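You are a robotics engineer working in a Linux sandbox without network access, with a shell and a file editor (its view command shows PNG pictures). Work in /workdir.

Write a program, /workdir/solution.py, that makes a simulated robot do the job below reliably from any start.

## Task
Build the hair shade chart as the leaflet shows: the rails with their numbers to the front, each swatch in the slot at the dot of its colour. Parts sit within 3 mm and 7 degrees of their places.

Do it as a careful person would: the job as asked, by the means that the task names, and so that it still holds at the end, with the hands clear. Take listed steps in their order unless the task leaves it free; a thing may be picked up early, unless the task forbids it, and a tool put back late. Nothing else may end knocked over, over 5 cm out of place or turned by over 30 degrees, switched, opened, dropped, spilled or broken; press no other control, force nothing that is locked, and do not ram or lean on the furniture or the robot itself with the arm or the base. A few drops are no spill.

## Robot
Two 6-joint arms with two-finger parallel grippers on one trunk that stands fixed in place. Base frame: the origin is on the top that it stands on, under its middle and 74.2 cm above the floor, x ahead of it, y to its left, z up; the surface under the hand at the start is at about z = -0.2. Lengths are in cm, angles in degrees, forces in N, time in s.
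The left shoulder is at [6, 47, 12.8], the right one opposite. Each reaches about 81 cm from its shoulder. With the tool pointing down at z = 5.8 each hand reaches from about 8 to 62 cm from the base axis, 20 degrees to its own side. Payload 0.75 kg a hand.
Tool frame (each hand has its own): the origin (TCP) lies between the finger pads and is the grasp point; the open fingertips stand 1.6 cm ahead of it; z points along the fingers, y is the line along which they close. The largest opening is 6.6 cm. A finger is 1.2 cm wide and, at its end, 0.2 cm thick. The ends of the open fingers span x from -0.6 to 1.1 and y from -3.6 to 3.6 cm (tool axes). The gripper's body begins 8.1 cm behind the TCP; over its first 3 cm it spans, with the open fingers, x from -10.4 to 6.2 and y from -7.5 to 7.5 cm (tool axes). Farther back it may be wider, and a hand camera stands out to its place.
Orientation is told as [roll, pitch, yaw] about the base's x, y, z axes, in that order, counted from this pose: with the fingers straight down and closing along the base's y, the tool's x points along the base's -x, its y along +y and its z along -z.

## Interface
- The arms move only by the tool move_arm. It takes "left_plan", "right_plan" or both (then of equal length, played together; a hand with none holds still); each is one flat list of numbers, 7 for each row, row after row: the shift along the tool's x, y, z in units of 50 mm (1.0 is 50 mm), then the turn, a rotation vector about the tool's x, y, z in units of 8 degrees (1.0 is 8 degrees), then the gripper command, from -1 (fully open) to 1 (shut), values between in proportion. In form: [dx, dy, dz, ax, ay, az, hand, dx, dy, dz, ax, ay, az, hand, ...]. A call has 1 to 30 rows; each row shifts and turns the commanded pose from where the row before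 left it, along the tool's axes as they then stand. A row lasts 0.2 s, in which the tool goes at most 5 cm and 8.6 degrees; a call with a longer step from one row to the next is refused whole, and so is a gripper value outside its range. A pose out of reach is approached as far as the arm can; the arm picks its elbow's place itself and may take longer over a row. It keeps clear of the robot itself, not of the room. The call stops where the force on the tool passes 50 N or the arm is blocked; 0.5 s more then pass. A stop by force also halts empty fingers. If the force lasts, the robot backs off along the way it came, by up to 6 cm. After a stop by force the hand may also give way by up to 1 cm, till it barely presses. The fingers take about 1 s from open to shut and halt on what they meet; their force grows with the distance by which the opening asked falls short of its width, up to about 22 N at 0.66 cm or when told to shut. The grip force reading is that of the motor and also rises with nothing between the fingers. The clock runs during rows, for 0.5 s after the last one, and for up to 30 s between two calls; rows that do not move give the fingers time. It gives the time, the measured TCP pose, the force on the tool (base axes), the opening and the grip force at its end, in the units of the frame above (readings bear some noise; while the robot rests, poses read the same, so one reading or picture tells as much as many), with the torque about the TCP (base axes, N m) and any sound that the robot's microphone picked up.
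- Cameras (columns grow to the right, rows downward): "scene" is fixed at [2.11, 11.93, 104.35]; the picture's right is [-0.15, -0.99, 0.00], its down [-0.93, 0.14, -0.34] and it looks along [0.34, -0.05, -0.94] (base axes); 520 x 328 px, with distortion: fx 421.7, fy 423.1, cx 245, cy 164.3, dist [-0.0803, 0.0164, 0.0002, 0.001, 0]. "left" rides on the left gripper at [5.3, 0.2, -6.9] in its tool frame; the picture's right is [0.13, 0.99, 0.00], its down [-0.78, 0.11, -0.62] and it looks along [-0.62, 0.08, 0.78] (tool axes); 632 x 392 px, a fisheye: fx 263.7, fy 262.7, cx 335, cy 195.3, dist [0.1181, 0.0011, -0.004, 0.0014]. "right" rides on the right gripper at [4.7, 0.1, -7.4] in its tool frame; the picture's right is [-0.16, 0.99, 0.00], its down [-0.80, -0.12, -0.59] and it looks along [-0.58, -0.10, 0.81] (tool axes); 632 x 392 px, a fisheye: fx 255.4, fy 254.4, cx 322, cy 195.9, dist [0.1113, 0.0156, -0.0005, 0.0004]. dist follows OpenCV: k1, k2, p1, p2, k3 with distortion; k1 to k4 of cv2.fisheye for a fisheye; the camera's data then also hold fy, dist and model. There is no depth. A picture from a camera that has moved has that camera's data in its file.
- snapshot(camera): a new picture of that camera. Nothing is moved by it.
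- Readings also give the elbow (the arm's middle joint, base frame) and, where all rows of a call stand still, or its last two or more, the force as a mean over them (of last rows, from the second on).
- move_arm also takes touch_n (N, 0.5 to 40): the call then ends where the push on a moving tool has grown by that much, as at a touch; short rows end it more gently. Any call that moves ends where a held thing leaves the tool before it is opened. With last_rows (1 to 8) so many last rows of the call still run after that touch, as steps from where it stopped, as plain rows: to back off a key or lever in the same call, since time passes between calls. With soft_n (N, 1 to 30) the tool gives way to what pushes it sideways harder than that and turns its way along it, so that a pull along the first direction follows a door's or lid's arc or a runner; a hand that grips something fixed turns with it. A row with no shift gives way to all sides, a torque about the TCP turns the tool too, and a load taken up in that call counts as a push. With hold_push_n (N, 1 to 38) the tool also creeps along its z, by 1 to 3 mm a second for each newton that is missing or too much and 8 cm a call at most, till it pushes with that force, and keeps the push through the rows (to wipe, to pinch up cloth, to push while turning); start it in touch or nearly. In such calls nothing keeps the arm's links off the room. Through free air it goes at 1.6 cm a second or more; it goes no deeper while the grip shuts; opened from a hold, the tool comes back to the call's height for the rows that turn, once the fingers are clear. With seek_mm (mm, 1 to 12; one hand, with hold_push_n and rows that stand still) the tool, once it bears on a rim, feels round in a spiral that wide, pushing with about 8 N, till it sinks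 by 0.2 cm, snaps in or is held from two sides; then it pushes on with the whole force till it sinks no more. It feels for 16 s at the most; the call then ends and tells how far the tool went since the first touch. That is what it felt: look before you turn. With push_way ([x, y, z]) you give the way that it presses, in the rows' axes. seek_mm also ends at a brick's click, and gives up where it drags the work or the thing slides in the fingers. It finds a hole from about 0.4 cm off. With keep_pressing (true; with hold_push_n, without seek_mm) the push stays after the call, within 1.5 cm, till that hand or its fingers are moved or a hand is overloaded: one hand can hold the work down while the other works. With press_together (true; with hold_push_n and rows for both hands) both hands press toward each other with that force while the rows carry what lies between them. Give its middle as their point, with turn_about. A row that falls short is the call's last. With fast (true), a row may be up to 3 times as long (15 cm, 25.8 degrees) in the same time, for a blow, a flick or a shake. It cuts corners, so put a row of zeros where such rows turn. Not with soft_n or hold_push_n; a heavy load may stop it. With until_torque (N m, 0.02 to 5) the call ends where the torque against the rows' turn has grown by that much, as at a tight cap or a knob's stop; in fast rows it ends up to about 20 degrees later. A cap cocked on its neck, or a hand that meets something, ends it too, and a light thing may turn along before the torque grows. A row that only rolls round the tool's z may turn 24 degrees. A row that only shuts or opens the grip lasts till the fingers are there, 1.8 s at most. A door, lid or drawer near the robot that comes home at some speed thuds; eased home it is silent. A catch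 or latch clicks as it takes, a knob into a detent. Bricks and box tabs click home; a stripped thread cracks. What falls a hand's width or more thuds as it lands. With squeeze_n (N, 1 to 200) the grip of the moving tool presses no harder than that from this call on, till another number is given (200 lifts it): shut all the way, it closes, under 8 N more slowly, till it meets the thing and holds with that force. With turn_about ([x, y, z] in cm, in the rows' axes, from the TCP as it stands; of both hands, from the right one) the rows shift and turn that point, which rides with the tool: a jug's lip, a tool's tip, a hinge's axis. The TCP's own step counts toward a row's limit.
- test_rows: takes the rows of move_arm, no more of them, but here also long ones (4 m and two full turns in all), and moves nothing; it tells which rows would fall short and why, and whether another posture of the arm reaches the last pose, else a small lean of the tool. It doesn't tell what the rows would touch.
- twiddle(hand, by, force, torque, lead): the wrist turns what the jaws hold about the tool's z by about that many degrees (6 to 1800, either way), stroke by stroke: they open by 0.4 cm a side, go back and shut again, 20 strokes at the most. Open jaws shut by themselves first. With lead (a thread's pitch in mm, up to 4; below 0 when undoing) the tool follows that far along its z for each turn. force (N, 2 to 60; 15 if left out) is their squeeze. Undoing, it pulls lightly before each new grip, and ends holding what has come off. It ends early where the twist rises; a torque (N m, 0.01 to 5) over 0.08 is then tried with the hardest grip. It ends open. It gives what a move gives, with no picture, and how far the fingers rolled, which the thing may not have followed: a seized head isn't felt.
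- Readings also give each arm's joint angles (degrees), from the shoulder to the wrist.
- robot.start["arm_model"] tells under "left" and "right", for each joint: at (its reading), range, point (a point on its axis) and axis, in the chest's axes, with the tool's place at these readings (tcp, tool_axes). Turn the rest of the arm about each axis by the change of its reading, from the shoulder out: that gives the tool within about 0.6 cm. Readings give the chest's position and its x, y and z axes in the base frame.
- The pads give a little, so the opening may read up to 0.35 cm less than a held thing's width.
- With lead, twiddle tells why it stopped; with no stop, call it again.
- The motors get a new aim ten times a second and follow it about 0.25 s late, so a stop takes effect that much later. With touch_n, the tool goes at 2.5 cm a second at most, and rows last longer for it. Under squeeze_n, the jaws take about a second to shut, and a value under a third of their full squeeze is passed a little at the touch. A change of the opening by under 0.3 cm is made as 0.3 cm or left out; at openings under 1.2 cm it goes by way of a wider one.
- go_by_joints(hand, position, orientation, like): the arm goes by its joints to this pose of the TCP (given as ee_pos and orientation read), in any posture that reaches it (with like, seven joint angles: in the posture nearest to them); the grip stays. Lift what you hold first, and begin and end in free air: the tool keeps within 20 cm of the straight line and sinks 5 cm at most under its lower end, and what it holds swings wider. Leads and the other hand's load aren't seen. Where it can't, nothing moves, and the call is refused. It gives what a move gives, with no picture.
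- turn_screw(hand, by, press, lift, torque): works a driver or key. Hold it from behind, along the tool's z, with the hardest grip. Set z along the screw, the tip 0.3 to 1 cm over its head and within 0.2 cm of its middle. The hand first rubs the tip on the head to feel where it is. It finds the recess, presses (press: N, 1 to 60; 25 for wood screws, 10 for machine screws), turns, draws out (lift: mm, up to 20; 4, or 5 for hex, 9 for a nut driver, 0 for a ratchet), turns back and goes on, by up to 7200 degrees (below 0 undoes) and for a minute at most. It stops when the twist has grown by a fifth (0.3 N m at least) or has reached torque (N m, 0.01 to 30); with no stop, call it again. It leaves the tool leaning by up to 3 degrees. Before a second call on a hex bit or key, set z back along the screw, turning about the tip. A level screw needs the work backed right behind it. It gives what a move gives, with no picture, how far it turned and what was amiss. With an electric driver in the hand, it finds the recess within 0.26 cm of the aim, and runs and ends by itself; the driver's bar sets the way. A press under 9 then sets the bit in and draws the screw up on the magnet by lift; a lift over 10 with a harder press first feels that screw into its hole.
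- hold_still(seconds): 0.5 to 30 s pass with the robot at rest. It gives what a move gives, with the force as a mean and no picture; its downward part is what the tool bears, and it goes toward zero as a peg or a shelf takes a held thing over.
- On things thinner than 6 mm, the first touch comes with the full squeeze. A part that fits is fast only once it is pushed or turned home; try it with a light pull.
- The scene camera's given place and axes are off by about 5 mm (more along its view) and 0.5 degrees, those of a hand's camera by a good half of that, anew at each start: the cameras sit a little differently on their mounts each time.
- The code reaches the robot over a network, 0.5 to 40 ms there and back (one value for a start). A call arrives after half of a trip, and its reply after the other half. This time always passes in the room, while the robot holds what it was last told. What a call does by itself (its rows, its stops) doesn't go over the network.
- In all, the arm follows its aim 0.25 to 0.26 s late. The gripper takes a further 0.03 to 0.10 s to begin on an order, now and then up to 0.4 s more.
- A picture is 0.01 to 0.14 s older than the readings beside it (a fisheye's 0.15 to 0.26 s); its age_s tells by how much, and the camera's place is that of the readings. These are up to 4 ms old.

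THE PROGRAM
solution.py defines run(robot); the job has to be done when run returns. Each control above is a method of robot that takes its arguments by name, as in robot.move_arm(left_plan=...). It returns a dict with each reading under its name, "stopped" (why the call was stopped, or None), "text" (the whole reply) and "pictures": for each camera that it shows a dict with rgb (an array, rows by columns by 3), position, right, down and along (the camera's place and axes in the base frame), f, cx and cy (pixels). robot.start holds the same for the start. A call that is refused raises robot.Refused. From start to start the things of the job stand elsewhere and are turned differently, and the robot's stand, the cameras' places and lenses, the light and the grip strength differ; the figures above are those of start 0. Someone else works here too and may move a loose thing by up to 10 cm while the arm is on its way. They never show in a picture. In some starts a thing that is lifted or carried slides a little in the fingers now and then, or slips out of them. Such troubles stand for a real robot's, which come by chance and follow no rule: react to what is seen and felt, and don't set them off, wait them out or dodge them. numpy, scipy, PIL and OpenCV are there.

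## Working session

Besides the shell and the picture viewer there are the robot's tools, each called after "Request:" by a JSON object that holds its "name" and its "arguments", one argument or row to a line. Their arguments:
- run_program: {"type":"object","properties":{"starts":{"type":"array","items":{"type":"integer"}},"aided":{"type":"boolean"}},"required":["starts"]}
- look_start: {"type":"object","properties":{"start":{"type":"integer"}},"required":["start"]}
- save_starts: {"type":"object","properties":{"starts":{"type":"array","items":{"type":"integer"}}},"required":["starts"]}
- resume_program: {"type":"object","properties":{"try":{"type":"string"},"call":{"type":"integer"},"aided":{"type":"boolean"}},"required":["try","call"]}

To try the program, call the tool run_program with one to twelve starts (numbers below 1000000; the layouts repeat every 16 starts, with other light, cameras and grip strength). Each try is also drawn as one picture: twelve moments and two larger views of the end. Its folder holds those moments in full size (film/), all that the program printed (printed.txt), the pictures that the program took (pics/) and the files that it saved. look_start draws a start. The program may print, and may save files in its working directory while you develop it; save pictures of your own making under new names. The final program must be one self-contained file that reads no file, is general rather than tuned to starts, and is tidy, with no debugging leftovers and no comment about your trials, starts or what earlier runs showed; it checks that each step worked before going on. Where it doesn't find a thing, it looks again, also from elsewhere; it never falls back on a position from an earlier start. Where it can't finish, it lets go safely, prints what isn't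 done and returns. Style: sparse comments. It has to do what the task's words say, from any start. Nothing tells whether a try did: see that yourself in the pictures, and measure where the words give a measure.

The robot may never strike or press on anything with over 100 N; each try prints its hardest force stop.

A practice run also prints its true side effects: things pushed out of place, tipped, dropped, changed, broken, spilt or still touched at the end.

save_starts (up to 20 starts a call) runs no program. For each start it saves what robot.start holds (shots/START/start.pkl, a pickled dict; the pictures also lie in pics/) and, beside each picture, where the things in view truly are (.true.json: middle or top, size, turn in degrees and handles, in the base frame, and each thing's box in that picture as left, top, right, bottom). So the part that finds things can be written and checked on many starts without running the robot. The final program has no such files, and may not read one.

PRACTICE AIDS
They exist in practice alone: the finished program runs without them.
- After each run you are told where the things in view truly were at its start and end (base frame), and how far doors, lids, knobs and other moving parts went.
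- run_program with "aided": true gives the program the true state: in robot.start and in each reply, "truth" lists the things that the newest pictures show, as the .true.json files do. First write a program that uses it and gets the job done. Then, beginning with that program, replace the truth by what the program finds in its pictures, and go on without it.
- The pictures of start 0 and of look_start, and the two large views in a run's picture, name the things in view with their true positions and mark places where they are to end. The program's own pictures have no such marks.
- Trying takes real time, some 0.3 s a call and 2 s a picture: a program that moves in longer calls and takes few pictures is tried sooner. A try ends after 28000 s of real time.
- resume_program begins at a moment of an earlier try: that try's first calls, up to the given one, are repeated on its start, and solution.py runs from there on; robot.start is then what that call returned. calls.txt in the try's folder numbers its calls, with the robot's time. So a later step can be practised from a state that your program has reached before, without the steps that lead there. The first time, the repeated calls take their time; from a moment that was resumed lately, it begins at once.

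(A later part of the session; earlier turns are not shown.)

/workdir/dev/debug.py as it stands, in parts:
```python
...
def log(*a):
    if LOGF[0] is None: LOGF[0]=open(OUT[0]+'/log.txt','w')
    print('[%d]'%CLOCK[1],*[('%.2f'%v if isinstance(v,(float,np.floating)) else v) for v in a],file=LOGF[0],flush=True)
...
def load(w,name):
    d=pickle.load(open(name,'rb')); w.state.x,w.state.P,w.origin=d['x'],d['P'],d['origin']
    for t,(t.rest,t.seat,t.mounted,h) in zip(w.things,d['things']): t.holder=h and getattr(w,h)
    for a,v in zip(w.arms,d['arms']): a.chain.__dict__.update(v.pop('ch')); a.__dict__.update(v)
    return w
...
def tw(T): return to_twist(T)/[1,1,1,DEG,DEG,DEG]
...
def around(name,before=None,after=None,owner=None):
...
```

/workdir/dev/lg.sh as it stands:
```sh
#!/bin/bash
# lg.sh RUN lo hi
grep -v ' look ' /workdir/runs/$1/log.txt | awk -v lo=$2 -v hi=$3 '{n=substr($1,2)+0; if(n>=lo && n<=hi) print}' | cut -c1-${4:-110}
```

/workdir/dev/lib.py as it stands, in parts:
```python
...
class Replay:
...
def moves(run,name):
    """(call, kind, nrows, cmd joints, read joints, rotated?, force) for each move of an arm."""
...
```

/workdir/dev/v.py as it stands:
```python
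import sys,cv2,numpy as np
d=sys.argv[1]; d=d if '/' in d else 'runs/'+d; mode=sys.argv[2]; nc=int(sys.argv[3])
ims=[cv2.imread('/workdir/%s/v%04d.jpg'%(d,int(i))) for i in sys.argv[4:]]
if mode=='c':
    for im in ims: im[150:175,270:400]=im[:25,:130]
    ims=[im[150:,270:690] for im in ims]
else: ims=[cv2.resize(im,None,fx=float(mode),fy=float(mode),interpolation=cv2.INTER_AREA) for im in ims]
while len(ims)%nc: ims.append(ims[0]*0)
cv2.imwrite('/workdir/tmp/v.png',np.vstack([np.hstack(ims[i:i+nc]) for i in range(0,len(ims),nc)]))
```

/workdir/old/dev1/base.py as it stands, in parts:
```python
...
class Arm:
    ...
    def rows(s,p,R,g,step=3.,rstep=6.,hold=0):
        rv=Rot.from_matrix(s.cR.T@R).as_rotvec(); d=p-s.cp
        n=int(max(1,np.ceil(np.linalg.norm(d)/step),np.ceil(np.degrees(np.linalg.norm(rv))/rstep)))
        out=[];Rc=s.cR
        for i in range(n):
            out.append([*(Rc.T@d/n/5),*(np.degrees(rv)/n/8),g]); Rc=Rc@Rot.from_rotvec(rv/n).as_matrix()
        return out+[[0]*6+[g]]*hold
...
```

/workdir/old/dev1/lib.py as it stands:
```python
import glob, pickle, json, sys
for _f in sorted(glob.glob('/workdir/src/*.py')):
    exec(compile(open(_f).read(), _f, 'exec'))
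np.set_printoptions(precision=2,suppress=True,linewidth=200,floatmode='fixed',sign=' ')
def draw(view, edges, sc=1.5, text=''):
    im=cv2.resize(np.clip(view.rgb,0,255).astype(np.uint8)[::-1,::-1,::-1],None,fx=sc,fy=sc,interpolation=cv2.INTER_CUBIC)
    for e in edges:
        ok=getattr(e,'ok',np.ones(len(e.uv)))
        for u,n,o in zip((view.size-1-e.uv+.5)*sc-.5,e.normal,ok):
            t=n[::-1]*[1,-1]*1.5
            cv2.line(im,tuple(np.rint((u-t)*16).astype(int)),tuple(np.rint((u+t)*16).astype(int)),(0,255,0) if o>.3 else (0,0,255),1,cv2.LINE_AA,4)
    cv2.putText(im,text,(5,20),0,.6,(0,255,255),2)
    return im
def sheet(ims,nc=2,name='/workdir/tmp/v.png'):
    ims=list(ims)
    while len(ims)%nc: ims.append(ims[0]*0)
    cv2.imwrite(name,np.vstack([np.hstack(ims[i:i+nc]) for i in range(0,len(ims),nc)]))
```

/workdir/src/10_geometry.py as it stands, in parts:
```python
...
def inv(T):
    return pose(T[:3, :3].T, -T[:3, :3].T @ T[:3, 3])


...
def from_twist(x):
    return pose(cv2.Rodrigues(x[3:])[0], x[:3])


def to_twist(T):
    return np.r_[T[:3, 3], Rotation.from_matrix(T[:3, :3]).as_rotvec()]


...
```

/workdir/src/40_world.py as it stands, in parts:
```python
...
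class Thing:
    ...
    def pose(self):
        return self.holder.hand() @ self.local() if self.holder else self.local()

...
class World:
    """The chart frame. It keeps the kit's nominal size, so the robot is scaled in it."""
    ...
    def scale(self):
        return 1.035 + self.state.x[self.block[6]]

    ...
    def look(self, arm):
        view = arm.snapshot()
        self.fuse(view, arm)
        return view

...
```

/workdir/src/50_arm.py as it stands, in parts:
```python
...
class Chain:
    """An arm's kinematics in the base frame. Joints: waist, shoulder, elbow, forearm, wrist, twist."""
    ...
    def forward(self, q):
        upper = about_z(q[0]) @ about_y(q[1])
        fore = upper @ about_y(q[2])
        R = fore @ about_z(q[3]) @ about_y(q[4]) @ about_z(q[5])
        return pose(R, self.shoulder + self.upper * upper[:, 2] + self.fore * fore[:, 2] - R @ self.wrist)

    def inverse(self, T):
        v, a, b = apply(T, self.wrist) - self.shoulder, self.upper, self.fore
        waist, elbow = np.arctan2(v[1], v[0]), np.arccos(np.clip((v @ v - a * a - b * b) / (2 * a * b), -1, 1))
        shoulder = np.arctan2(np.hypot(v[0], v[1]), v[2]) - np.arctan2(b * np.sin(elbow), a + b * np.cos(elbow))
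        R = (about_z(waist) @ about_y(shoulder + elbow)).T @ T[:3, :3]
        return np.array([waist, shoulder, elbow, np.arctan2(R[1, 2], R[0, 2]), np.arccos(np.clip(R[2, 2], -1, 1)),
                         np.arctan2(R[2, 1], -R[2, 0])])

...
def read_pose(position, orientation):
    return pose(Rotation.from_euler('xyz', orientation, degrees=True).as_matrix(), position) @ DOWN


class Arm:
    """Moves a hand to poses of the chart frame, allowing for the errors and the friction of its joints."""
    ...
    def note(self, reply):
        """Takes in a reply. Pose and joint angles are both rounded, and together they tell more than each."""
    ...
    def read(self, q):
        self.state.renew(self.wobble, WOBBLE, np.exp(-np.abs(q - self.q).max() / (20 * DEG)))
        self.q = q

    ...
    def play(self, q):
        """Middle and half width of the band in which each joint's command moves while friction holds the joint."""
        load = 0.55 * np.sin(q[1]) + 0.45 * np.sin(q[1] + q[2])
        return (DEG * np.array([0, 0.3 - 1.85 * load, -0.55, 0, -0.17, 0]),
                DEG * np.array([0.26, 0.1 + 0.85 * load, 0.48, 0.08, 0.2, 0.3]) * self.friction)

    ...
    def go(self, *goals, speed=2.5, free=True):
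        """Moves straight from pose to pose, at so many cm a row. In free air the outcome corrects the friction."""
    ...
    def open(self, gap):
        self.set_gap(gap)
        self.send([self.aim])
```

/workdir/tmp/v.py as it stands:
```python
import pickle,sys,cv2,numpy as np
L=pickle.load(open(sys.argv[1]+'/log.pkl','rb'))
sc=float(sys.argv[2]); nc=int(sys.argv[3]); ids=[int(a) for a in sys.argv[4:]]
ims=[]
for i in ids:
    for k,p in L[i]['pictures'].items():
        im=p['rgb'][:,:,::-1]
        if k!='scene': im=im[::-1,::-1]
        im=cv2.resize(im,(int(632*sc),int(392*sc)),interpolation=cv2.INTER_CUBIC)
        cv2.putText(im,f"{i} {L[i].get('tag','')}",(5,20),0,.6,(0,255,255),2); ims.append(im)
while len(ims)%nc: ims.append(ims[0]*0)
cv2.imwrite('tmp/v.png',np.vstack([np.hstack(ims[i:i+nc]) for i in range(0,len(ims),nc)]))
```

```bash
cd /workdir && cat > dev/hist.py <<'E'
# hist.py RUN nameprefix : changes of a thing's true pose
import pickle,sys,numpy as np
t=pickle.load(open('/workdir/runs/%s/tape.pkl'%sys.argv[1],'rb')); lo=int(sys.argv[3]) if len(sys.argv)>3 else 0; hi=int(sys.argv[4]) if len(sys.argv)>4 else 9999
last=None
for i,(n,k,r) in enumerate(t):
    for x in r.get('truth') or []:
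        if x['name'].startswith(sys.argv[2]) and lo<=i<=hi:
            v=np.r_[x['centre'],x['yaw']/10,x['tilt']/10]
            if last is None or np.abs(v-last).max()>.15: print(i,n,x['centre'],x['yaw'],x['tilt']); last=v
E
python3 dev/hist.py 016_start9 head 78; bash dev/lg.sh 016_start9 126 165 130
```

```text
78 move_arm [38.1, 0.1, 11.8] 76.0 4
80 move_arm [38.0, 0.2, 11.6] 76.0 6
142 move_arm [38.1, 0.4, 11.6] 76.0 6
149 move_arm [38.1, 0.7, 11.6] 76.0 7
166 move_arm [38.2, 1.0, 11.6] 76.0 7
188 move_arm [38.3, 1.3, 11.6] 76.0 7
[126]   go [ 0.02 -0.07  0.15] [-0.5, -0.1, -2.5]
[127] placed 0.96 [-0.05  0.03  0.02  0.01 -0.20  0.06] stand [ 0.04  0.05 -0.12]
[127] ===== cool rail left c1.2 [-1.1, 0.0, 0.8] w1.7 sp0.8 lean 0 cam 1 roll 6 
[130]   go [ 0.09 -0.01  0.09] [-0.4, -0.1, 1.3]
[131]   go [-0.04  0.01 -0.06] [0.4, -0.1, 1.3]
[132]   go [-0.03  0.00 -0.01] [0.7, -0.5, 2.2]
[135]   go [-0.04  0.06  0.00] [-0.7, -1.3, -2.6]
[136] watch 1.60 0.92 [ 0.02  0.01  0.12  0.08  0.14 -0.31]
[137]   air  [ 0.13  0.00  1.16] [ 0.00 -0.02  2.26] [-2.9, 5.8, -3.1]
[138] watch 1.60 0.93 [ 0.02  0.02  0.12  0.08  0.15 -0.32]
[139]   air  [ 0.05  0.02  0.53] [-0.09 -0.01  1.68] [3.9, -5.7, -1.8]
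[140]   push [ 0.01  0.01 -0.67] [-0.18 -0.03  0.65] [0.4, 0.7, 0.7] [0.05, 0.07, 0.0]
[141] watch 1.60 0.93 [ 0.02  0.02  0.12  0.07  0.14 -0.25]
[142]   push [-0.09 -0.02 -0.24] [ 0.03 -0.02 -0.13] [2.4, -4.8, 2.6] [0.21, -0.22, 0.05]
[143] watch 1.60 0.93 [ 0.02  0.02  0.12  0.22  0.07 -0.11]
[143] OUT
[144]   air  [-0.04  0.02  1.52] [-0.22 -0.01  2.71] [-3.3, 5.4, -2.6]
[145] watch 1.60 0.93 [ 0.02  0.02  0.12  0.22  0.05 -0.11]
[146]   air  [ 0.03  0.03  0.46] [-0.08 -0.00  1.69] [0.9, -1.4, 0.2]
[147]   push [ 0.04  0.03 -0.83] [-0.11 -0.01  0.48] [0.7, 0.3, 0.0] [0.06, 0.07, 0.02]
[148] watch 1.60 0.93 [ 0.02  0.02  0.12  0.15  0.08 -0.10]
[149]   push [-0.07 -0.00 -0.20] [ 0.04 -0.00 -0.11] [0.9, -2.5, 1.9] [0.29, -0.27, 0.02]
[150] watch 1.60 0.93 [ 0.02  0.02  0.12  0.64 -0.00  0.07]
[150] OUT
[151]   air  [-0.01  0.06  1.34] [-0.18  0.03  2.58] [-2.9, 5.8, -2.5]
[152] watch 1.60 0.93 [ 0.02  0.02  0.12  0.66 -0.03  0.07]
[153]   air  [-0.01 -0.07  0.35] [-0.10 -0.10  1.60] [3.4, -6.1, -0.5]
[155]   push [-0.00  0.01 -0.58] [-0.08 -0.02  0.52] [1.1, -0.6, 0.5] [0.04, 0.06, 0.03]
[156] watch 1.60 0.93 [ 0.02  0.02  0.12  0.09 -0.00 -0.03]
[157]   push [-0.09 -0.01 -0.18] [-0.00 -0.01 -0.15] [-0.1, -1.7, 0.9] [0.09, -0.07, 0.02]
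[158] watch 1.60 0.93 [ 0.02  0.02  0.12  0.23 -0.00  0.05]
[158] OUT
[159]   air  [-0.02  0.05  1.47] [-0.14  0.02  2.67] [-2.2, 3.6, -3.5]
[160] watch 1.60 0.93 [ 0.02  0.02  0.12  0.23 -0.01  0.04]
[161]   air  [ 0.08 -0.14  0.92] [-0.01 -0.16  1.98] [0.4, -0.5, -0.5]
[162]   air  [-0.04  0.01  0.31] [-0.11 -0.02  1.50] [0.5, 0.4, 0.1]
[164]   push [ 0.02  0.04 -0.88] [-0.22  0.01  0.42] [0.0, 0.3, 1.3] [-0.07, -0.14, 0.07]
[165] watch 1.60 0.93 [ 0.02  0.02  0.12  0.16 -0.02  0.07]
```

```bash
cd /workdir && cat > dev/t12.py <<'E'
import pickle,sys,glob,numpy as np
np.set_printoptions(precision=2,suppress=True,linewidth=200,floatmode='fixed',sign=' ')
DEG=np.pi/180
for d in sorted(glob.glob('/workdir/runs/%s*'%sys.argv[1])):
    G=pickle.load(open(d+'/go.pkl','rb'))
    for arm in ('left','right'):
        g=[x for x in G if x['arm']==arm and 'got' in x and x['free'] and x['speed']<1]
        if len(g)<8: continue
        e=np.array([x['got']-x['want'] for x in g])/DEG
        fr=np.array([x['fr'] for x in g])
        print(d[-7:],arm[0],'%3d'%len(g),e.mean(0)[:3],e.std(0),'fr',fr[-1],fr.max(0)[:3])
E
python3 dev/t12.py 016
```

```text
_start0 l  72 [-0.00 -0.03  0.02] [ 0.10  0.17  0.23  0.15  0.25  0.25] fr [ 0.48  1.13  1.23  0.43  0.74  0.23] [ 1.00  1.13  1.42]
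_start0 r  96 [ 0.00  0.03 -0.07] [ 0.08  0.22  0.37  0.20  0.30  0.28] fr [ 0.78  1.01  0.81  0.71  0.43  0.89] [ 1.07  1.12  1.10]
_start1 l  55 [-0.01 -0.00  0.00] [ 0.08  0.16  0.27  0.24  0.31  0.24] fr [ 0.75  1.09  0.97  0.55  0.27  0.22] [ 1.00  1.09  1.16]
_start1 r  94 [-0.03 -0.02  0.03] [ 0.08  0.22  0.45  0.23  0.42  0.29] fr [ 0.34  1.05  0.86  0.42  0.17  0.69] [ 1.00  1.07  1.42]
start11 l   9 [ 0.02  0.04 -0.04] [ 0.10  0.19  0.35  0.17  0.27  0.29] fr [ 0.94  1.06  0.80  1.15  0.61  0.55] [ 1.02  1.06  1.06]
_start2 l  16 [-0.02  0.02 -0.03] [ 0.10  0.12  0.26  0.25  0.27  0.22] fr [ 0.83  1.05  0.98  0.88  0.72  0.40] [ 1.00  1.06  1.02]
_start3 l  13 [ 0.03 -0.00 -0.04] [ 0.11  0.20  0.37  0.19  0.33  0.19] fr [ 0.75  0.94  1.34  0.66  1.40  0.53] [ 1.00  1.06  1.34]
_start4 l  37 [-0.01  0.01  0.08] [ 0.10  0.17  0.43  0.19  0.38  0.27] fr [ 0.98  1.07  0.80  0.24  0.27  0.67] [ 1.15  1.08  1.14]
_start4 r  38 [ 0.01  0.03 -0.06] [ 0.09  0.22  0.36  0.18  0.32  0.25] fr [ 1.12  1.09  1.42  0.45  1.03  0.59] [ 1.12  1.09  1.42]
_start5 l  44 [-0.03  0.02  0.01] [ 0.11  0.21  0.32  0.19  0.34  0.26] fr [ 0.76  1.00  0.99  0.35  0.20  0.41] [ 1.00  1.20  1.02]
_start5 r  90 [-0.00  0.01 -0.05] [ 0.09  0.20  0.36  0.25  0.34  0.32] fr [ 0.36  0.92  0.67  0.26  0.14  0.64] [ 1.00  1.02  1.19]
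_start6 l  35 [-0.01 -0.02  0.07] [ 0.07  0.22  0.29  0.17  0.27  0.21] fr [ 0.95  0.91  0.88  0.46  0.37  0.54] [ 1.02  1.16  1.16]
_start6 r  97 [ 0.01 -0.00 -0.01] [ 0.09  0.21  0.40  0.25  0.36  0.33] fr [ 0.62  1.06  0.85  0.06  0.10  0.41] [ 1.12  1.19  1.18]
_start7 l  31 [ 0.00 -0.03  0.07] [ 0.11  0.29  0.47  0.19  0.31  0.25] fr [ 0.71  1.16  0.70  0.35  0.49  0.31] [ 1.00  1.23  1.10]
_start7 r 119 [ 0.00  0.01  0.02] [ 0.13  0.17  0.29  0.20  0.29  0.28] fr [ 0.52  1.02  0.68  0.38  0.67  0.61] [ 1.01  1.05  1.16]
_start8 l  37 [ 0.00 -0.02  0.01] [ 0.12  0.28  0.47  0.13  0.33  0.24] fr [ 0.92  0.91  0.64  0.16  0.30  0.40] [ 1.02  1.02  1.13]
_start8 r 100 [ 0.00 -0.04  0.07] [ 0.17  0.22  0.34  0.26  0.30  0.40] fr [ 0.49  0.92  0.39  1.08  0.19  0.37] [ 1.00  1.20  1.14]
_start9 l  55 [-0.00  0.02 -0.04] [ 0.13  0.20  0.43  0.17  0.38  0.20] fr [ 0.56  0.83  0.77  0.19  0.56  0.55] [ 1.00  1.02  1.35]
```

```bash
cd /workdir && export OMP_NUM_THREADS=1 && cat > tmp/d1.py <<'E'
exec(open('/workdir/dev/lib.py').read())
run,name=sys.argv[1:3]; lo,hi=map(int,sys.argv[3:5])
rep=Replay(run); ch=Chain(rep.start,name)
M=moves(run,name); last=None
for i,n,c,q,rot,f in M:
    if lo<=i<=hi and last is not None:
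        T=ch.forward(q*DEG); J=np.array([np.r_[(ch.forward(q*DEG+1e-5*e)-T)[:3,3]/100,to_twist(ch.forward(q*DEG+1e-5*e)@inv(T))[3:]] for e in np.eye(6)])*1e5
        tau=J@np.r_[f,rep.tape[i][2][name+'_ft_torque']]
        print('%3d %2d'%(i,n),'dq',np.clip(q-last,-9,9),'lead',c-q,'tau',tau[:3])
    last=q
E
python3 tmp/d1.py 016_start9 left 34 82
```

```text
 34  6 dq [ 0.04  1.51  9.00 -0.44 -9.00  4.37] lead [-0.40 -0.57  0.02 -0.15 -0.22  0.02] tau [ 0.00 -1.03 -0.70]
 36  5 dq [-0.19  0.26  1.65 -0.06 -1.86 -0.02] lead [-0.35 -0.47 -0.13 -0.30 -0.04  0.15] tau [ 0.71 -0.69 -0.55]
 37  5 dq [ 0.00  0.68  1.37 -0.01 -1.90  0.76] lead [ 0.19 -0.40 -0.01 -0.59 -0.19  0.26] tau [ 0.08 -0.71 -0.78]
 38  5 dq [ 0.02  0.70  0.91 -0.72 -1.61  0.72] lead [ 0.18 -0.50  0.29 -0.28 -0.26  0.16] tau [ 0.26 -0.79 -0.65]
 39  2 dq [ 0.02  0.04  0.03 -0.11  0.10 -0.02] lead [ 0.17 -0.55  0.26 -0.17 -0.36  0.18] tau [ 0.32 -0.67 -0.56]
 41  8 dq [ 0.03 -1.11 -3.07  0.37  4.54 -1.92] lead [ 0.22 -2.02 -0.98 -0.27  0.07 -0.08] tau [-0.09  1.05  0.48]
 43 22 dq [-9.00  9.00 -9.00  4.61  9.00 -9.00] lead [-0.34 -0.13 -2.15 -0.28  0.46 -0.45] tau [ 0.04  1.40  1.82]
 45  4 dq [-0.10  0.62  0.20  0.07 -0.75 -0.59] lead [-0.50 -0.43 -0.46  0.19 -0.17 -0.35] tau [ 0.32 -0.67 -0.46]
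 46  4 dq [-0.20 -0.51  1.52  0.52 -1.14  0.09] lead [-0.45 -1.85 -0.97  0.14  0.48  0.18] tau [-0.14 -0.26 -1.57]
 47  3 dq [-0.02 -0.16  0.04  0.07  0.52  0.40] lead [ 0.15  0.01 -2.28 -0.12  0.61 -0.07] tau [ 0.29  1.08  1.70]
 48  3 dq [ 0.01  0.55 -0.33 -0.09 -0.13 -0.38] lead [ 0.19 -0.30 -1.58 -0.11  0.01 -0.39] tau [-0.34  1.07  1.78]
 49 30 dq [-0.53  0.95 -1.00  0.32 -0.66 -0.43] lead [-0.46 -0.13 -1.84 -0.20  0.34 -0.44] tau [-0.83  1.71  2.24]
 50  9 dq [-0.11 -0.07  0.45 -0.03 -0.65 -0.17] lead [ 0.24 -1.92  0.09 -0.32 -0.15  0.34] tau [ 0.51 -0.92 -1.92]
 52 30 dq [ 1.61 -5.61  9.00 -5.21 -8.85  4.97] lead [ 0.78 -1.13  0.26 -0.07  0.02  0.05] tau [-0.28 -3.97 -3.68]
 53  7 dq [ 0.38 -0.91  1.80 -0.66 -1.40  0.56] lead [ 0.67 -0.72 -0.12  0.06  0.53 -0.12] tau [-0.31 -2.62 -2.63]
 55 15 dq [ 0.20  2.01 -7.90  1.31  7.48 -2.39] lead [ 0.30 -0.28 -1.70 -0.16  0.25 -0.80] tau [-0.05  1.11  1.69]
 57  4 dq [-0.08  0.41  0.74  0.95 -0.63 -1.06] lead [-0.51 -0.22 -0.88  0.06  0.29 -0.53] tau [ 0.18 -0.55 -0.52]
 58  3 dq [-0.29  0.07 -0.11  0.48  0.41 -0.08] lead [-0.52 -1.26 -0.57 -0.17 -0.21  0.28] tau [ 0.42  0.36  0.26]
 59  4 dq [-0.01  0.01  0.19 -0.11 -0.37  0.36] lead [-0.40 -1.91 -0.18 -0.49 -0.54  0.44] tau [ 0.08  0.73  0.18]
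 60  3 dq [ 0.03 -0.26  1.24 -0.25 -1.31  0.42] lead [-0.40 -1.78 -0.95 -0.40  0.35  0.26] tau [ 1.25 -0.08 -1.57]
 61 30 dq [-0.76  0.87 -1.37  0.15  0.30 -0.44] lead [-0.36 -0.15 -1.80 -0.22  0.50 -0.27] tau [-0.35  1.00  1.87]
 62 11 dq [-0.22  0.39 -0.39 -0.26 -0.18 -0.33] lead [ 0.26 -1.81  0.06 -0.11 -0.15  0.52] tau [ 0.23 -1.42 -2.18]
 64 30 dq [ 1.70 -4.17  9.00 -4.07 -7.93  4.47] lead [ 0.21 -1.15 -0.20 -0.14  0.36  0.07] tau [ 0.89 -2.42 -2.67]
 65  2 dq [ 0.06 -0.03  0.01 -0.04  0.27 -0.12] lead [ 0.15 -1.12 -0.21 -0.18  0.23  0.13] tau [ 0.02 -0.74 -0.89]
 67 30 dq [-1.81  6.77 -9.00  6.83  9.00 -6.21] lead [-0.41 -0.54 -1.24 -0.16 -0.14 -0.24] tau [ 0.24  1.26  1.90]
 68  1 dq [-0.01  0.05 -0.13  0.00  0.07 -0.03] lead [-0.40 -0.59 -1.11 -0.17 -0.21 -0.21] tau [-0.34  1.32  1.87]
 70  8 dq [-0.02 -0.82  3.80  0.50 -3.18  0.14] lead [-0.12 -2.36  0.11 -0.12 -0.34  0.24] tau [ 0.72 -0.22 -1.43]
 71  3 dq [-0.00 -0.50  0.60  0.22 -0.21 -0.08] lead [ 0.18 -2.34  0.13 -0.30 -0.31  0.49] tau [ 0.18 -0.33 -1.58]
 72  3 dq [ 0.11 -0.05  0.76 -0.27 -0.19  0.32] lead [ 0.09 -1.14 -0.43 -0.33 -0.26  0.41] tau [-0.18  0.49  0.56]
 73  3 dq [-0.33  0.20 -1.36  0.28 -0.31 -0.01] lead [-0.15 -0.83 -0.48 -0.41 -0.09  0.44] tau [-0.54 -0.15 -0.37]
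 74 30 dq [ 0.40 -0.53  2.74 -0.42 -1.01  0.41] lead [-0.31 -0.56 -0.83 -0.20  0.24 -0.18] tau [-0.29 -0.54 -0.69]
 75 18 dq [-0.55  1.47 -1.71  0.28  0.49 -0.80] lead [ 0.04 -2.28  0.37 -0.47 -0.52  0.44] tau [ 0.81 -0.23 -1.44]
 77 30 dq [ 1.78 -5.31  9.00 -3.72 -8.47  4.10] lead [ 0.31 -1.50  0.37 -0.43 -0.55  0.63] tau [ 0.33 -2.12 -2.51]
 78  3 dq [ 0.13 -0.39  0.76 -0.15 -0.18  0.19] lead [ 0.18 -1.11 -0.40 -0.52  0.21 -0.10] tau [-0.37 -0.09 -0.90]
 80  2 dq [-0.01  0.03  0.31 -0.19  0.07 -0.03] lead [ 0.19 -1.14 -0.70 -0.32  0.14 -0.08] tau [ 0.69 -0.60 -1.31]
 81 10 dq [ 0.02  0.48 -7.82  0.20  7.46 -2.23] lead [ 0.04 -0.20 -1.63 -0.28  0.33 -0.24] tau [-0.73  0.41  1.34]
```

```bash
cd /workdir && export OMP_NUM_THREADS=1 && cat > tmp/d2.py <<'E'
exec(open('/workdir/dev/lib.py').read())
D=[]
for s in (0,1,4,5,6,7,8,9):
    run='016_start%d'%s; rep=Replay(run)
    for name in ('left','right'):
        ch=Chain(rep.start,name); aim=None; seq=[]
        for i,(n,k,r) in enumerate(rep.tape):
            if n=='go_by_joints' and k['hand']==name: aim=read_pose(k['position'],k['orientation']); aims=[aim]
            elif n=='move_arm' and name+'_plan' in k:
                aims=[]
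                for x in np.array(k[name+'_plan']).reshape(-1,7): aim=aim@from_twist(np.r_[x[:3]*5,x[3:6]*8*DEG]); aims.append(aim)
            else: continue
            T=read_pose(r[name+'_ee_pos'],r[name+'_orientation'])
            seq.append(dict(i=i,aims=np.array(aims),c=np.array([ch.inverse(a) for a in aims]),T=T,q=ch.inverse(T),f=np.r_[r[name+'_wrist_force'],r[name+'_ft_torque']],t=r['time_s'],gap=r[name+'_finger_gap'],touch='touch_n' in k))
        D.append(dict(run=run,name=name,seq=seq,ch=ch.__dict__))
        e=np.array([np.r_[(x['aims'][-1]-x['T'])[:3,3],to_twist(x['aims'][-1]@inv(x['T']))[3:]/DEG] for x in seq])
        print(run[-2:],name[0],len(e),*[p.mean(0) for p in np.array_split(e,3)])
pickle.dump(D,open('/workdir/tmp/D.pkl','wb'))
E
python3 tmp/d2.py
```

```text
t0 l 163 [ 0.11 -0.15  0.75 -0.70 -0.87 -0.02] [ 0.11 -0.39  0.77 -1.01 -0.87  0.00] [ 0.14 -0.42  0.48 -0.94 -0.82  0.07]
t0 r 212 [ 0.01  0.21  0.90  1.08 -0.78  0.20] [-0.01  0.24  0.84  1.01 -0.73  0.19] [-0.06  0.27  0.73  0.97 -0.73  0.10]
t1 l 131 [ 0.15 -0.02  0.72 -0.67 -0.79 -0.05] [ 0.12 -0.25  0.65 -0.85 -0.57 -0.15] [ 0.19 -0.43  0.75 -0.93 -0.61 -0.12]
t1 r 213 [ 0.09  0.21  0.88  0.92 -0.69  0.03] [ 0.15  0.26  0.74  0.74 -0.58  0.07] [ 0.25  0.31  0.90  0.92 -0.45 -0.11]
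t4 l 82 [ 0.09 -0.04  1.11 -1.22 -0.88  0.06] [ 0.26 -0.25  1.09 -1.33 -0.55  0.09] [ 0.27 -0.29  1.05 -1.39 -0.60  0.02]
t4 r 84 [ 0.12  0.10  0.61  0.70 -0.68 -0.00] [-0.13  0.25  0.87  0.94 -0.69  0.15] [-0.18  0.27  1.14  1.33 -0.84  0.13]
t5 l 96 [ 0.07 -0.05  1.10 -0.98 -1.09  0.03] [ 0.27 -0.15  1.02 -1.20 -0.78  0.05] [ 0.23 -0.15  0.78 -1.01 -0.78  0.05]
t5 r 205 [ 0.24  0.23  0.72  0.94 -0.72 -0.01] [ 0.41  0.23  0.73  1.07 -0.78 -0.02] [ 0.57  0.16  0.80  1.31 -0.90  0.02]
t6 l 78 [ 0.06 -0.01  1.16 -1.02 -1.05  0.01] [ 0.22 -0.10  0.87 -0.81 -0.55  0.15] [ 0.18 -0.14  1.07 -0.88 -0.66  0.11]
t6 r 210 [ 0.05  0.22  0.76  0.82 -0.61  0.03] [ 0.06  0.23  0.89  0.76 -0.54 -0.00] [ 0.14  0.19  0.97  0.75 -0.48 -0.15]
t7 l 72 [ 0.05 -0.05  1.15 -1.13 -0.97 -0.01] [ 0.16 -0.29  0.97 -1.14 -0.57 -0.08] [ 0.15 -0.20  1.51 -1.50 -0.74 -0.00]
t7 r 249 [ 0.11  0.16  0.73  0.82 -0.64 -0.01] [ 0.25  0.16  0.66  0.83 -0.57 -0.11] [ 0.20  0.14  0.65  0.80 -0.25 -0.22]
t8 l 86 [-0.03 -0.02  1.37 -1.18 -1.19 -0.02] [ 0.13 -0.12  0.78 -0.77 -0.53 -0.02] [ 0.03  0.01  0.88 -1.05 -0.88  0.12]
t8 r 216 [ 0.15  0.19  0.79  0.88 -0.65  0.01] [ 0.24  0.25  0.83  0.93 -0.66  0.00] [ 0.26  0.18  0.79  0.93 -0.56  0.02]
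t9 l 117 [-0.05 -0.09  1.19 -1.16 -0.97 -0.08] [ 0.13 -0.18  0.71 -1.08 -0.65 -0.02] [ 0.06 -0.22  0.74 -1.40 -0.77 -0.05]
t9 r 9 [ 0.01  0.28  0.62  1.19 -0.64  0.09] [-0.08  0.14  0.33  0.71 -0.39  0.05] [ 0.16 -0.01  0.46  0.75 -0.49  0.08]
```

```bash
cd /workdir && export OMP_NUM_THREADS=1 && cat > tmp/d3.py <<'E'
exec(open('/workdir/dev/lib.py').read())
D=pickle.load(open('/workdir/tmp/D.pkl','rb'))
R=[]
for d in D:
    s=d['seq']
    for a,b in zip(s,s[1:]):
        la,lb=(a['c'][-1]-a['q'])/DEG,(b['c'][-1]-b['q'])/DEG
        dc=(b['c'][-1]-a['c'][-1])/DEG
        R.append(np.r_[len(b['c']),np.abs(b['c']-a['c'][-1]).max()/DEG,la,lb,dc,(b['q']-a['q'])/DEG,(b['T']-a['T'])[:3,3],b['f']-a['f']])
R=np.array(R)
z=R[R[:,1]<1e-3]
print('still calls',len(z),'dq std',z[:,20:26].std(0),'dp',z[:,26:29].std(0),'df',z[:,29:].std(0))
print(np.percentile(np.abs(z[:,20:26]),[25,50,75,90,99],axis=0))
for lo,hi in ((1,2),(3,3),(4,5),(6,9),(10,20),(21,30)):
    z=R[(R[:,0]>=lo)&(R[:,0]<=hi)]
    print(lo,hi,len(z),'d lead4 std %.2f'%(z[:,11]-z[:,5]).std(),'corr %.2f'%np.corrcoef(z[:,11],z[:,5])[0,1])
for d in D[:6]:
    l=np.array([(a['c'][-1]-a['q'])[3]/DEG for a in d['seq']]); l-=l.mean()
    print('%.2f'%l.std(),np.array([np.corrcoef(l[k:],l[:-k])[0,1] for k in (1,2,3,5,8,12,20)]))
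E
python3 tmp/d3.py
```

```text
still calls 320 dq std [ 0.06  0.11  0.19  0.18  0.23  0.19] dp [ 0.05  0.05  0.08] df [ 1.13  1.65  1.67  0.06  0.06  0.04]
[[ 0.01  0.02  0.02  0.02  0.04  0.02]
 [ 0.02  0.04  0.06  0.07  0.09  0.06]
 [ 0.04  0.10  0.14  0.15  0.22  0.15]
 [ 0.08  0.20  0.25  0.32  0.42  0.32]
 [ 0.25  0.49  0.75  0.64  0.77  0.72]]
1 2 331 d lead4 std 0.18 corr 0.75
3 3 87 d lead4 std 0.18 corr 0.71
4 5 452 d lead4 std 0.20 corr 0.66
6 9 331 d lead4 std 0.21 corr 0.64
10 20 459 d lead4 std 0.27 corr 0.46
21 30 547 d lead4 std 0.28 corr 0.28
0.17 [ 0.29  0.20  0.03  0.02  0.06 -0.01 -0.02]
0.22 [ 0.36  0.14  0.07 -0.13  0.01  0.06  0.17]
0.17 [ 0.22 -0.00 -0.00  0.07  0.00  0.06  0.10]
0.19 [ 0.34  0.08 -0.01 -0.06 -0.06  0.05 -0.11]
0.18 [ 0.47  0.06  0.12  0.03 -0.10 -0.15  0.06]
0.18 [ 0.06  0.10 -0.15  0.04  0.03  0.29 -0.01]
```

```bash
cd /workdir && export OMP_NUM_THREADS=1 && cat > tmp/d4.py <<'E'
exec(open('/workdir/dev/lib.py').read())
D=pickle.load(open('/workdir/tmp/D.pkl','rb'))
class A: friction=np.ones(6)
ALL=[]
for d in D:
    G={g['call']:g for g in pickle.load(open('/workdir/runs/%s/go.pkl'%d['run'],'rb'))}
    s=d['seq']; rows=[]
    if len(s)<30: continue
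    for a,b in zip(s,s[1:]):
        g=G.get(b['i']-1)
        if not g or not g.get('free') or len(b['c'])==30 or g['n']>1: continue
        m,h=Arm.play(A,b['q']); dq=(b['q']-a['q'])/DEG
        rows.append(np.r_[(b['c'][-1]-b['q']-m)/DEG,h/DEG,(g['want']-g['start'])/DEG,g['speed'],len(b['c']),b['q']/DEG,g['way']])
    R=np.array(rows); out=[]
    for j in range(6):
        z=R[np.abs(R[:,12+j])>.5]; X=np.c_[np.ones(len(z)),np.sign(z[:,12+j])*z[:,6+j]]
        c=np.linalg.lstsq(X,z[:,j],rcond=None)[0]; out.append([*c,(z[:,j]-X@c).std()]); R[:,j]-=c[0]
    ALL.append(R)
    print(d['run'][-2:],d['name'][0],*np.array(out).T)
R=np.vstack(ALL)
for j in range(6):
    o=[]
    for lo,hi in ((.1,.3),(.3,.6),(.6,1.2),(1.2,2.5),(2.5,5),(5,99)):
        for rev in (1,-1):
            z=R[(np.abs(R[:,12+j])>lo)&(np.abs(R[:,12+j])<=hi)&(R[:,12+j]*R[:,26+j]*rev>0)]
            o.append('%5.2f'%np.mean(z[:,j]*np.sign(z[:,12+j])/z[:,6+j]) if len(z)>8 else '  -  ')
        o.append('|')
    print(j,*o)
pickle.dump(R,open('/workdir/tmp/R.pkl','wb'))
E
python3 tmp/d4.py
```

```text
t0 l [-0.01  0.11 -0.14  0.03 -0.07 -0.15] [ 1.03  1.05  1.17 -0.06  0.84  0.68] [ 0.11  0.19  0.22  0.17  0.31  0.25]
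t0 r [-0.04 -0.17  0.42  0.13 -0.25 -0.03] [ 1.23  1.01  0.54  1.79  0.12  1.29] [ 0.08  0.24  0.34  0.23  0.29  0.26]
t1 l [ 0.02  0.07 -0.14 -0.18  0.16  0.17] [ 1.38  0.99  1.15  1.49  0.40  0.71] [ 0.09  0.15  0.28  0.17  0.26  0.24]
t1 r [-0.01  0.26 -0.44 -0.03  0.39  0.17] [ 1.33  0.77  1.41  0.51  1.04  0.80] [ 0.08  0.38  0.53  0.23  0.36  0.29]
t4 l [ 0.02  0.10 -0.28 -0.24  0.14  0.04] [ 1.50  1.08  1.03  2.56  0.49  1.29] [ 0.05  0.19  0.33  0.14  0.25  0.26]
t4 r [-0.07 -0.27  0.23  0.04  0.11  0.03] [ 0.97  0.94  1.02  2.91  0.73  1.13] [ 0.13  0.20  0.33  0.16  0.25  0.23]
t5 l [ 0.02 -0.07 -0.01 -0.18  0.02  0.11] [ 1.25  0.98  1.00  0.61  0.47  1.02] [ 0.08  0.16  0.29  0.12  0.26  0.21]
t5 r [-0.21  0.18 -0.12  0.44 -0.12 -0.53] [ 1.05  0.94  0.81  1.73  0.34  1.02] [ 0.35  0.24  0.32  0.32  0.32  0.53]
t6 l [ 0.05 -0.14 -0.15  0.09  0.40 -0.00] [ 1.18  0.92  1.15  0.01  0.65  1.55] [ 0.14  0.17  0.30  0.02  0.27  0.16]
t6 r [ 0.03 -0.21 -0.13 -0.13  0.44  0.25] [ 1.51  0.88  1.18  0.52  0.45  0.76] [ 0.10  0.32  0.27  0.34  0.31  0.37]
t7 l [ 0.01 -0.11 -0.23 -0.13  0.28  0.12] [ 1.05  1.04  1.17  1.34  0.78  1.04] [ 0.12  0.15  0.24  0.12  0.21  0.19]
t7 r [ 0.15 -0.07  0.02  0.18  0.25 -0.10] [ 0.67  0.89  1.09  1.22  0.81  0.62] [ 0.06  0.15  0.25  0.19  0.25  0.25]
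t8 l [ 0.04 -0.20  0.38 -0.26  0.02 -0.01] [ 1.46  1.17  0.90  1.10  0.49  1.29] [ 0.08  0.24  0.62  0.16  0.42  0.19]
t8 r [ 0.01  0.01 -0.08  0.07  0.17 -0.08] [ 1.49  0.73  1.07  2.74  0.37  1.29] [ 0.32  0.35  0.27  0.17  0.25  0.31]
t9 l [-0.07  0.04  0.20 -0.00 -0.26  0.02] [ 1.48  1.12  1.26  0.62  1.02  1.44] [ 0.11  0.25  0.46  0.11  0.48  0.23]
0  1.23  0.96 |  1.36  1.28 |   -     -   |   -     -   |   -    1.17 |  1.31  1.06 |
1  0.85  0.73 |  0.97  0.74 |  0.94  0.84 |  0.86  0.94 |  0.87  1.05 |  0.85  0.88 |
2  0.83  0.70 |  1.03  0.73 |  1.01  0.95 |  1.11  0.91 |  1.06  1.19 |  1.11  1.19 |
3  0.83  0.79 |  1.47  1.53 |  1.66  1.51 |  1.29  1.62 |  2.48 -1.27 |   -     -   |
4 -0.12 -0.37 | -0.03 -0.39 |  0.46  0.75 |  0.50  0.55 |  0.69  0.56 |  0.64  0.71 |
5  0.60  0.99 |  0.82  0.97 |  0.91  0.98 |  1.14  0.87 |  0.76  0.71 |  1.31  1.21 |
```

```bash
cd /workdir && grep -v -E '^ |Trace' runs/016_start10/log.txt | cut -c1-150 | tail -22; python3 dev/v.py 016_start10 0.66 2 7 9 11 35
```

```text
[5] look left stand 0.95
[7] look left stand 0.92
[9] look left stand 0.90
[11] look left stand 0.91
[13] look left stand 0.84
[15] look left stand 0.95 bench 0.50/160
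[18] look right stand 0.90
[20] look right stand 0.92
[22] look right stand 0.84
[24] look right stand 0.68
[26] look right stand 0.96
[28] look right stand 0.97
[30] look right stand 0.92
[31] ===== header sign left c0.4 [0.0, 0.0, 8.7] w0.5 sp2.0 lean 18 cam 1 roll 0 
[35] look left stand 0.80 header 0.26/64
<run_path>.Setback: it is not where it was

[35] real 92 cpu 12
```

View /workdir/tmp/v.png

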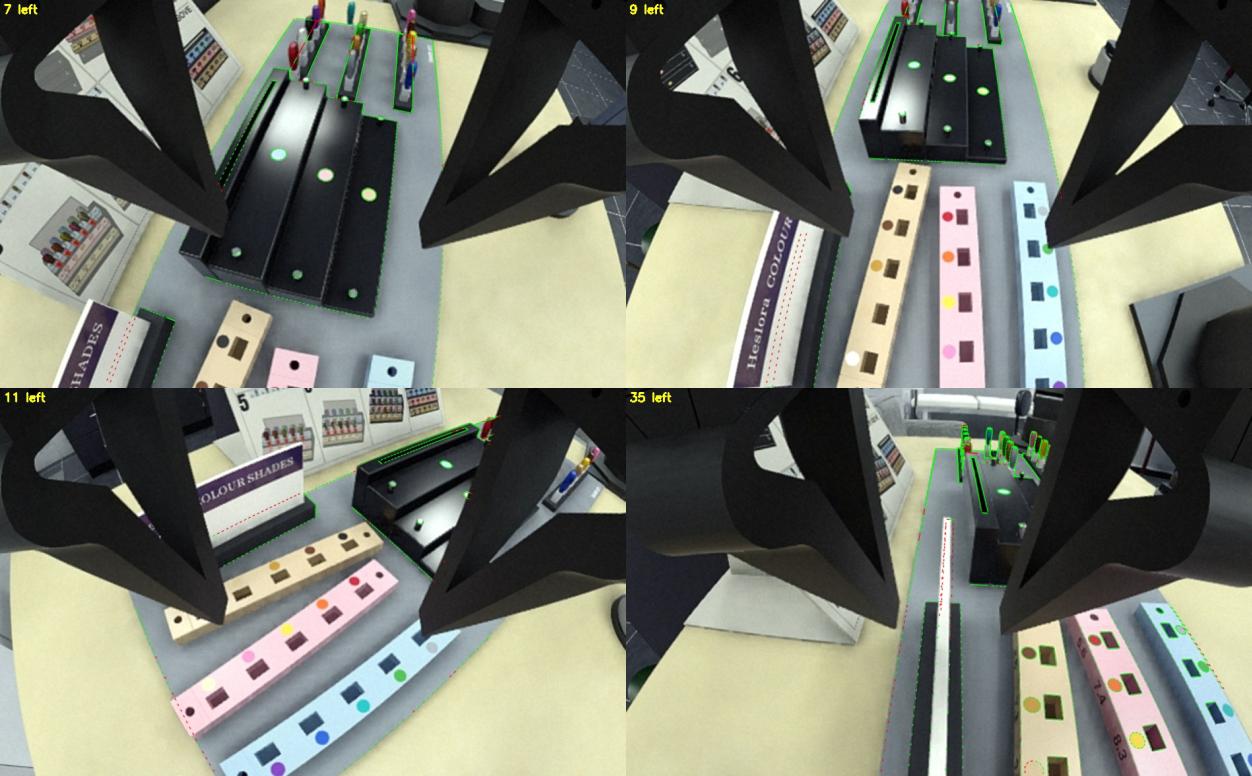

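```bash
cd /workdir && export OMP_NUM_THREADS=1 && cat > tmp/d5.py <<'E'
exec(open('/workdir/dev/lib.py').read())
for s in range(12):
    run='016_start%d'%s; w=load(World(Replay(run)),'/workdir/runs/%s/w31.pkl'%run); L=pickle.load(open('/workdir/runs/%s/looks.pkl'%run,'rb'))
    n=min(k for k in L if k>31)
    print(s,tw(w.sign.pose()),tw(L[n]['things']['header sign'][0]),'%.2f'%L[n]['things']['header sign'][2], '%.3f'%w.scale())
E
python3 tmp/d5.py; python3 dev/v.py 016_start10 1 1 35
```

```text
0 [14.19 27.89 -0.08  0.04 -0.11 -0.00] [14.18 27.86 -0.08  0.03 -0.12 -0.02] 0.89 1.007
1 [12.38 29.34 -0.03 -0.02 -0.16 -0.76] [12.36 29.24 -0.02 -0.06 -0.13 -0.47] 0.80 1.028
2 [10.29 28.06 -0.07  0.04  0.12 -0.80] [10.29 28.08 -0.07  0.05  0.19 -0.88] 0.91 1.013
3 [12.35 29.09 -0.01  0.12 -0.31  0.06] [12.39 29.14 -0.02  0.14 -0.25 -0.11] 0.96 1.062
4 [10.12 30.76  0.00  0.07 -0.09  0.21] [10.16 30.87 -0.00  0.09 -0.05  0.07] 0.97 1.081
5 [12.33 29.41 -0.04 -0.08 -0.11 -0.77] [12.35 29.39 -0.04 -0.10 -0.06 -0.55] 0.74 1.008
6 [12.35 29.31 -0.02 -0.22 -0.41 -0.76] [12.38 29.34 -0.02 -0.24 -0.38 -0.58] 0.68 1.055
7 [12.35 29.05  0.01  0.10 -0.33 -0.16] [12.35 29.14  0.00  0.12 -0.27 -0.12] 0.85 1.073
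8 [12.37 29.15 -0.03 -0.01 -0.34 -0.35] [12.40 29.22 -0.03  0.01 -0.32 -0.25] 0.92 1.015
9 [12.38 29.49 -0.05 -0.02 -0.29 -0.77] [12.36 29.40 -0.04 -0.08 -0.23 -0.47] 0.77 1.023
10 [12.38 29.38 -0.06 -0.11 -0.21 -0.77] [12.38 29.38 -0.06 -0.11 -0.21 -0.78] 0.26 1.036
11 [12.38 29.28  0.01  0.02 -0.12 -1.11] [12.35 29.44  0.01  0.00 -0.07 -0.30] 0.81 1.025
```

View /workdir/tmp/v.png

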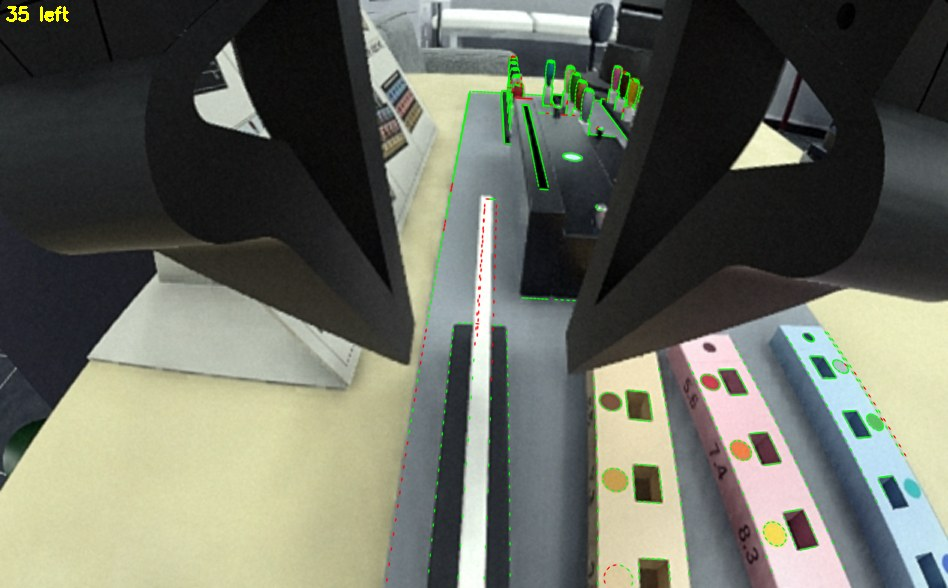

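```bash
cd /workdir && export OMP_NUM_THREADS=1 && cat >> dev/lib.py <<'E'
def at_call(run,ck,n):
    """World from checkpoint ck, with the replay set so that the next snapshot is call n."""
    rep=Replay(run); w=load(World(rep),'/workdir/runs/%s/w%d.pkl'%(run,ck))
    for nme,k,r in rep.tape[ck+1:n]:
        for a in w.arms:
            if a.name+'_plan' in k: a.note(r)
    rep.i=n-1
    return w
E
cat > tmp/d6.py <<'E'
exec(open('/workdir/dev/lib.py').read())
for rep in range(3):
    w=at_call('016_start10',31,35)
    if rep==0:
        around('lock_on',None,lambda r,e,c:print('lock',len(e),len(e[0].uv),r/[1,1,1,DEG,DEG,DEG]) if len(e)>1 or 50<len(e[0].uv)<90 else 0)
        around('solve',None,lambda *a:print('  ',tw(w.sign.pose()),'%.2f'%w.sign.match),Filter)
    v=w.look(w.left)
e=v.edges[w.sign]
for g in np.unique(e.group): k=e.group==g; print(e.P[k][0],e.P[k][-1],e.side[k][0],e.inward[k][0],e.normal[k][0],'%.2f %.1f'%(e.ok[k].mean(),e.share[k].sum()))
E
python3 tmp/d6.py
```

```text
   [12.38 29.38 -0.06 -0.11 -0.21 -0.77] 0.06
   [12.38 29.38 -0.06 -0.11 -0.21 -0.78] 0.30
   [12.38 29.38 -0.06 -0.11 -0.21 -0.78] 0.33
   [12.38 29.38 -0.06 -0.11 -0.21 -0.78] 0.26
[35] look left stand 0.80 header 0.26/64
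   [12.38 29.38 -0.06 -0.11 -0.21 -0.77] 0.06
   [12.38 29.38 -0.06 -0.11 -0.21 -0.78] 0.30
   [12.38 29.38 -0.06 -0.11 -0.21 -0.78] 0.33
   [12.38 29.38 -0.06 -0.11 -0.21 -0.78] 0.26
[35] look left stand 0.80 header 0.26/64
   [12.38 29.38 -0.06 -0.11 -0.21 -0.77] 0.06
   [12.38 29.38 -0.06 -0.11 -0.21 -0.78] 0.30
   [12.38 29.38 -0.06 -0.11 -0.21 -0.78] 0.33
   [12.38 29.38 -0.06 -0.11 -0.21 -0.78] 0.26
[35] look left stand 0.80 header 0.26/64
[  0.24 -10.00  10.18] [  0.24 -10.00   2.68] 0.0 [ 0.00  1.00  0.00] [ 1.00  0.06] 0.00 15.0
[ 0.24 -9.39 10.72] [  0.24   4.55  10.72] 1.0 [-1.00 -0.00 -0.00] [-1.00 -0.07] 0.36 24.0
[-0.24  4.55 10.72] [-0.24 -9.39 10.72] 1.0 [ 1.00  0.00  0.00] [ 1.00  0.04] 0.31 24.0
[ -0.14 -10.00  10.72] [  0.14 -10.00  10.72] 1.0 [ 0.00  1.00  0.00] [ 0.06 -1.00] 0.39 1.9
```

```bash
cd /workdir && cat > dev/t13.py <<'E'
# slides in the fingers without a push
import sys,glob,re,numpy as np
np.set_printoptions(precision=2,suppress=True,linewidth=200)
for d in sorted(glob.glob('/workdir/runs/%s*'%sys.argv[1])):
    last=None
    for l in open(d+'/log.txt'):
        w=l.split()
        if len(w)<2: continue
        if w[1]=='=====': last=np.zeros(6); name=w[2]; first=True
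        elif w[1]=='push': last=None
        elif w[1]=='watch':
            v=np.array(re.findall(r'-?\d+\.\d+',l[l.index('[',2):])[:6],float)
            if last is not None and ((np.abs(v-last)>([.1,.5,.5,2.5,2.5,2] if first else [.1,.2,.2,1.5,1.5,1])).any() or float(w[3])<.6): print(d[-7:],name,first,w[0],w[3],v-last)
            last=v; first=False
E
python3 dev/t13.py 016; grep -h placed runs/016_start*/log.txt | awk '$3<0.72' | head -20
```

```text
_start0 green False [133] 0.46 [-0.    0.04 -0.05 -0.28  0.19  0.06]
_start0 teal False [170] 0.51 [ 0.    0.01  0.   -0.12  0.19 -0.06]
_start0 blue False [208] 0.51 [-0.01  0.03 -0.03 -0.3   0.34 -0.13]
_start0 purple False [245] 0.39 [ 0.    0.06 -0.11 -0.67  0.43  0.09]
_start0 orange False [310] 0.58 [-0.01  0.01 -0.01 -0.12  0.36 -0.08]
_start0 red False [346] 0.42 [ 0.    0.05 -0.08 -0.3   0.35 -0.01]
_start0 black False [440] 0.43 [-0.01  0.05 -0.07 -0.81  0.4   0.  ]
_start0 black True [456] 0.55 [-0.01  0.09 -0.02  0.05  0.64 -0.04]
_start1 header False [44] 0.90 [ 0.    0.01 -0.01  2.06  0.17 -0.13]
_start1 purple False [167] 0.58 [ 0.    0.    0.03  0.05  0.26 -0.07]
_start1 teal False [203] 0.52 [-0.    0.01 -0.03 -0.15  0.21  0.  ]
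_start1 red True [316] 0.53 [ 0.    0.    0.02  0.69 -0.58  0.04]
_start1 red False [318] 0.48 [-0.    0.03 -0.07 -0.35  0.29  0.14]
_start1 pink False [375] 0.54 [ 0.   -0.01  0.02  0.18  0.06  0.  ]
_start1 gold True [452] 0.56 [ 0.02  0.05 -0.    0.3  -0.3  -0.21]
_start1 gold False [454] 0.59 [ 0.   -0.02  0.01 -0.43  0.09 -0.01]
_start1 white False [498] 0.59 [0.   0.02 0.03 1.09 0.01 0.04]
_start4 green False [244] 0.59 [-0.01  0.14 -0.14 -1.07  2.64 -0.01]
_start6 red True [237] 0.59 [0.   0.03 0.01 0.54 0.59 0.17]
_start6 red False [246] 0.79 [-0.01  0.07 -0.01  2.48  0.13  0.19]
_start6 yellow False [283] 0.59 [ 0.01 -0.01  0.    0.1   0.1   0.1 ]
_start7 green False [199] 0.65 [ 0.   -0.04  0.01  1.98  1.65  0.21]
_start7 cream False [329] 0.57 [ 0.01  0.02 -0.02 -0.26 -0.19  0.14]
_start7 gold False [403] 0.59 [ 0.    0.02 -0.01  0.18 -0.05  0.03]
_start8 black False [353] 0.55 [ 0.02 -0.02 -0.    0.26 -0.69 -0.24]
_start9 header True [42] 0.79 [ 0.02  0.29 -0.08  3.91 -0.08  0.52]
[421] placed 0.46 [ 0.26 -0.04 -0.04 -0.31 -0.14 -0.42] stand [-0.04 -0.03 -0.21]
[478] placed 0.69 [-0.53  0.07 -0.23 -0.37 -0.95 -3.90] stand [ 0.02  0.13 -0.03]
```

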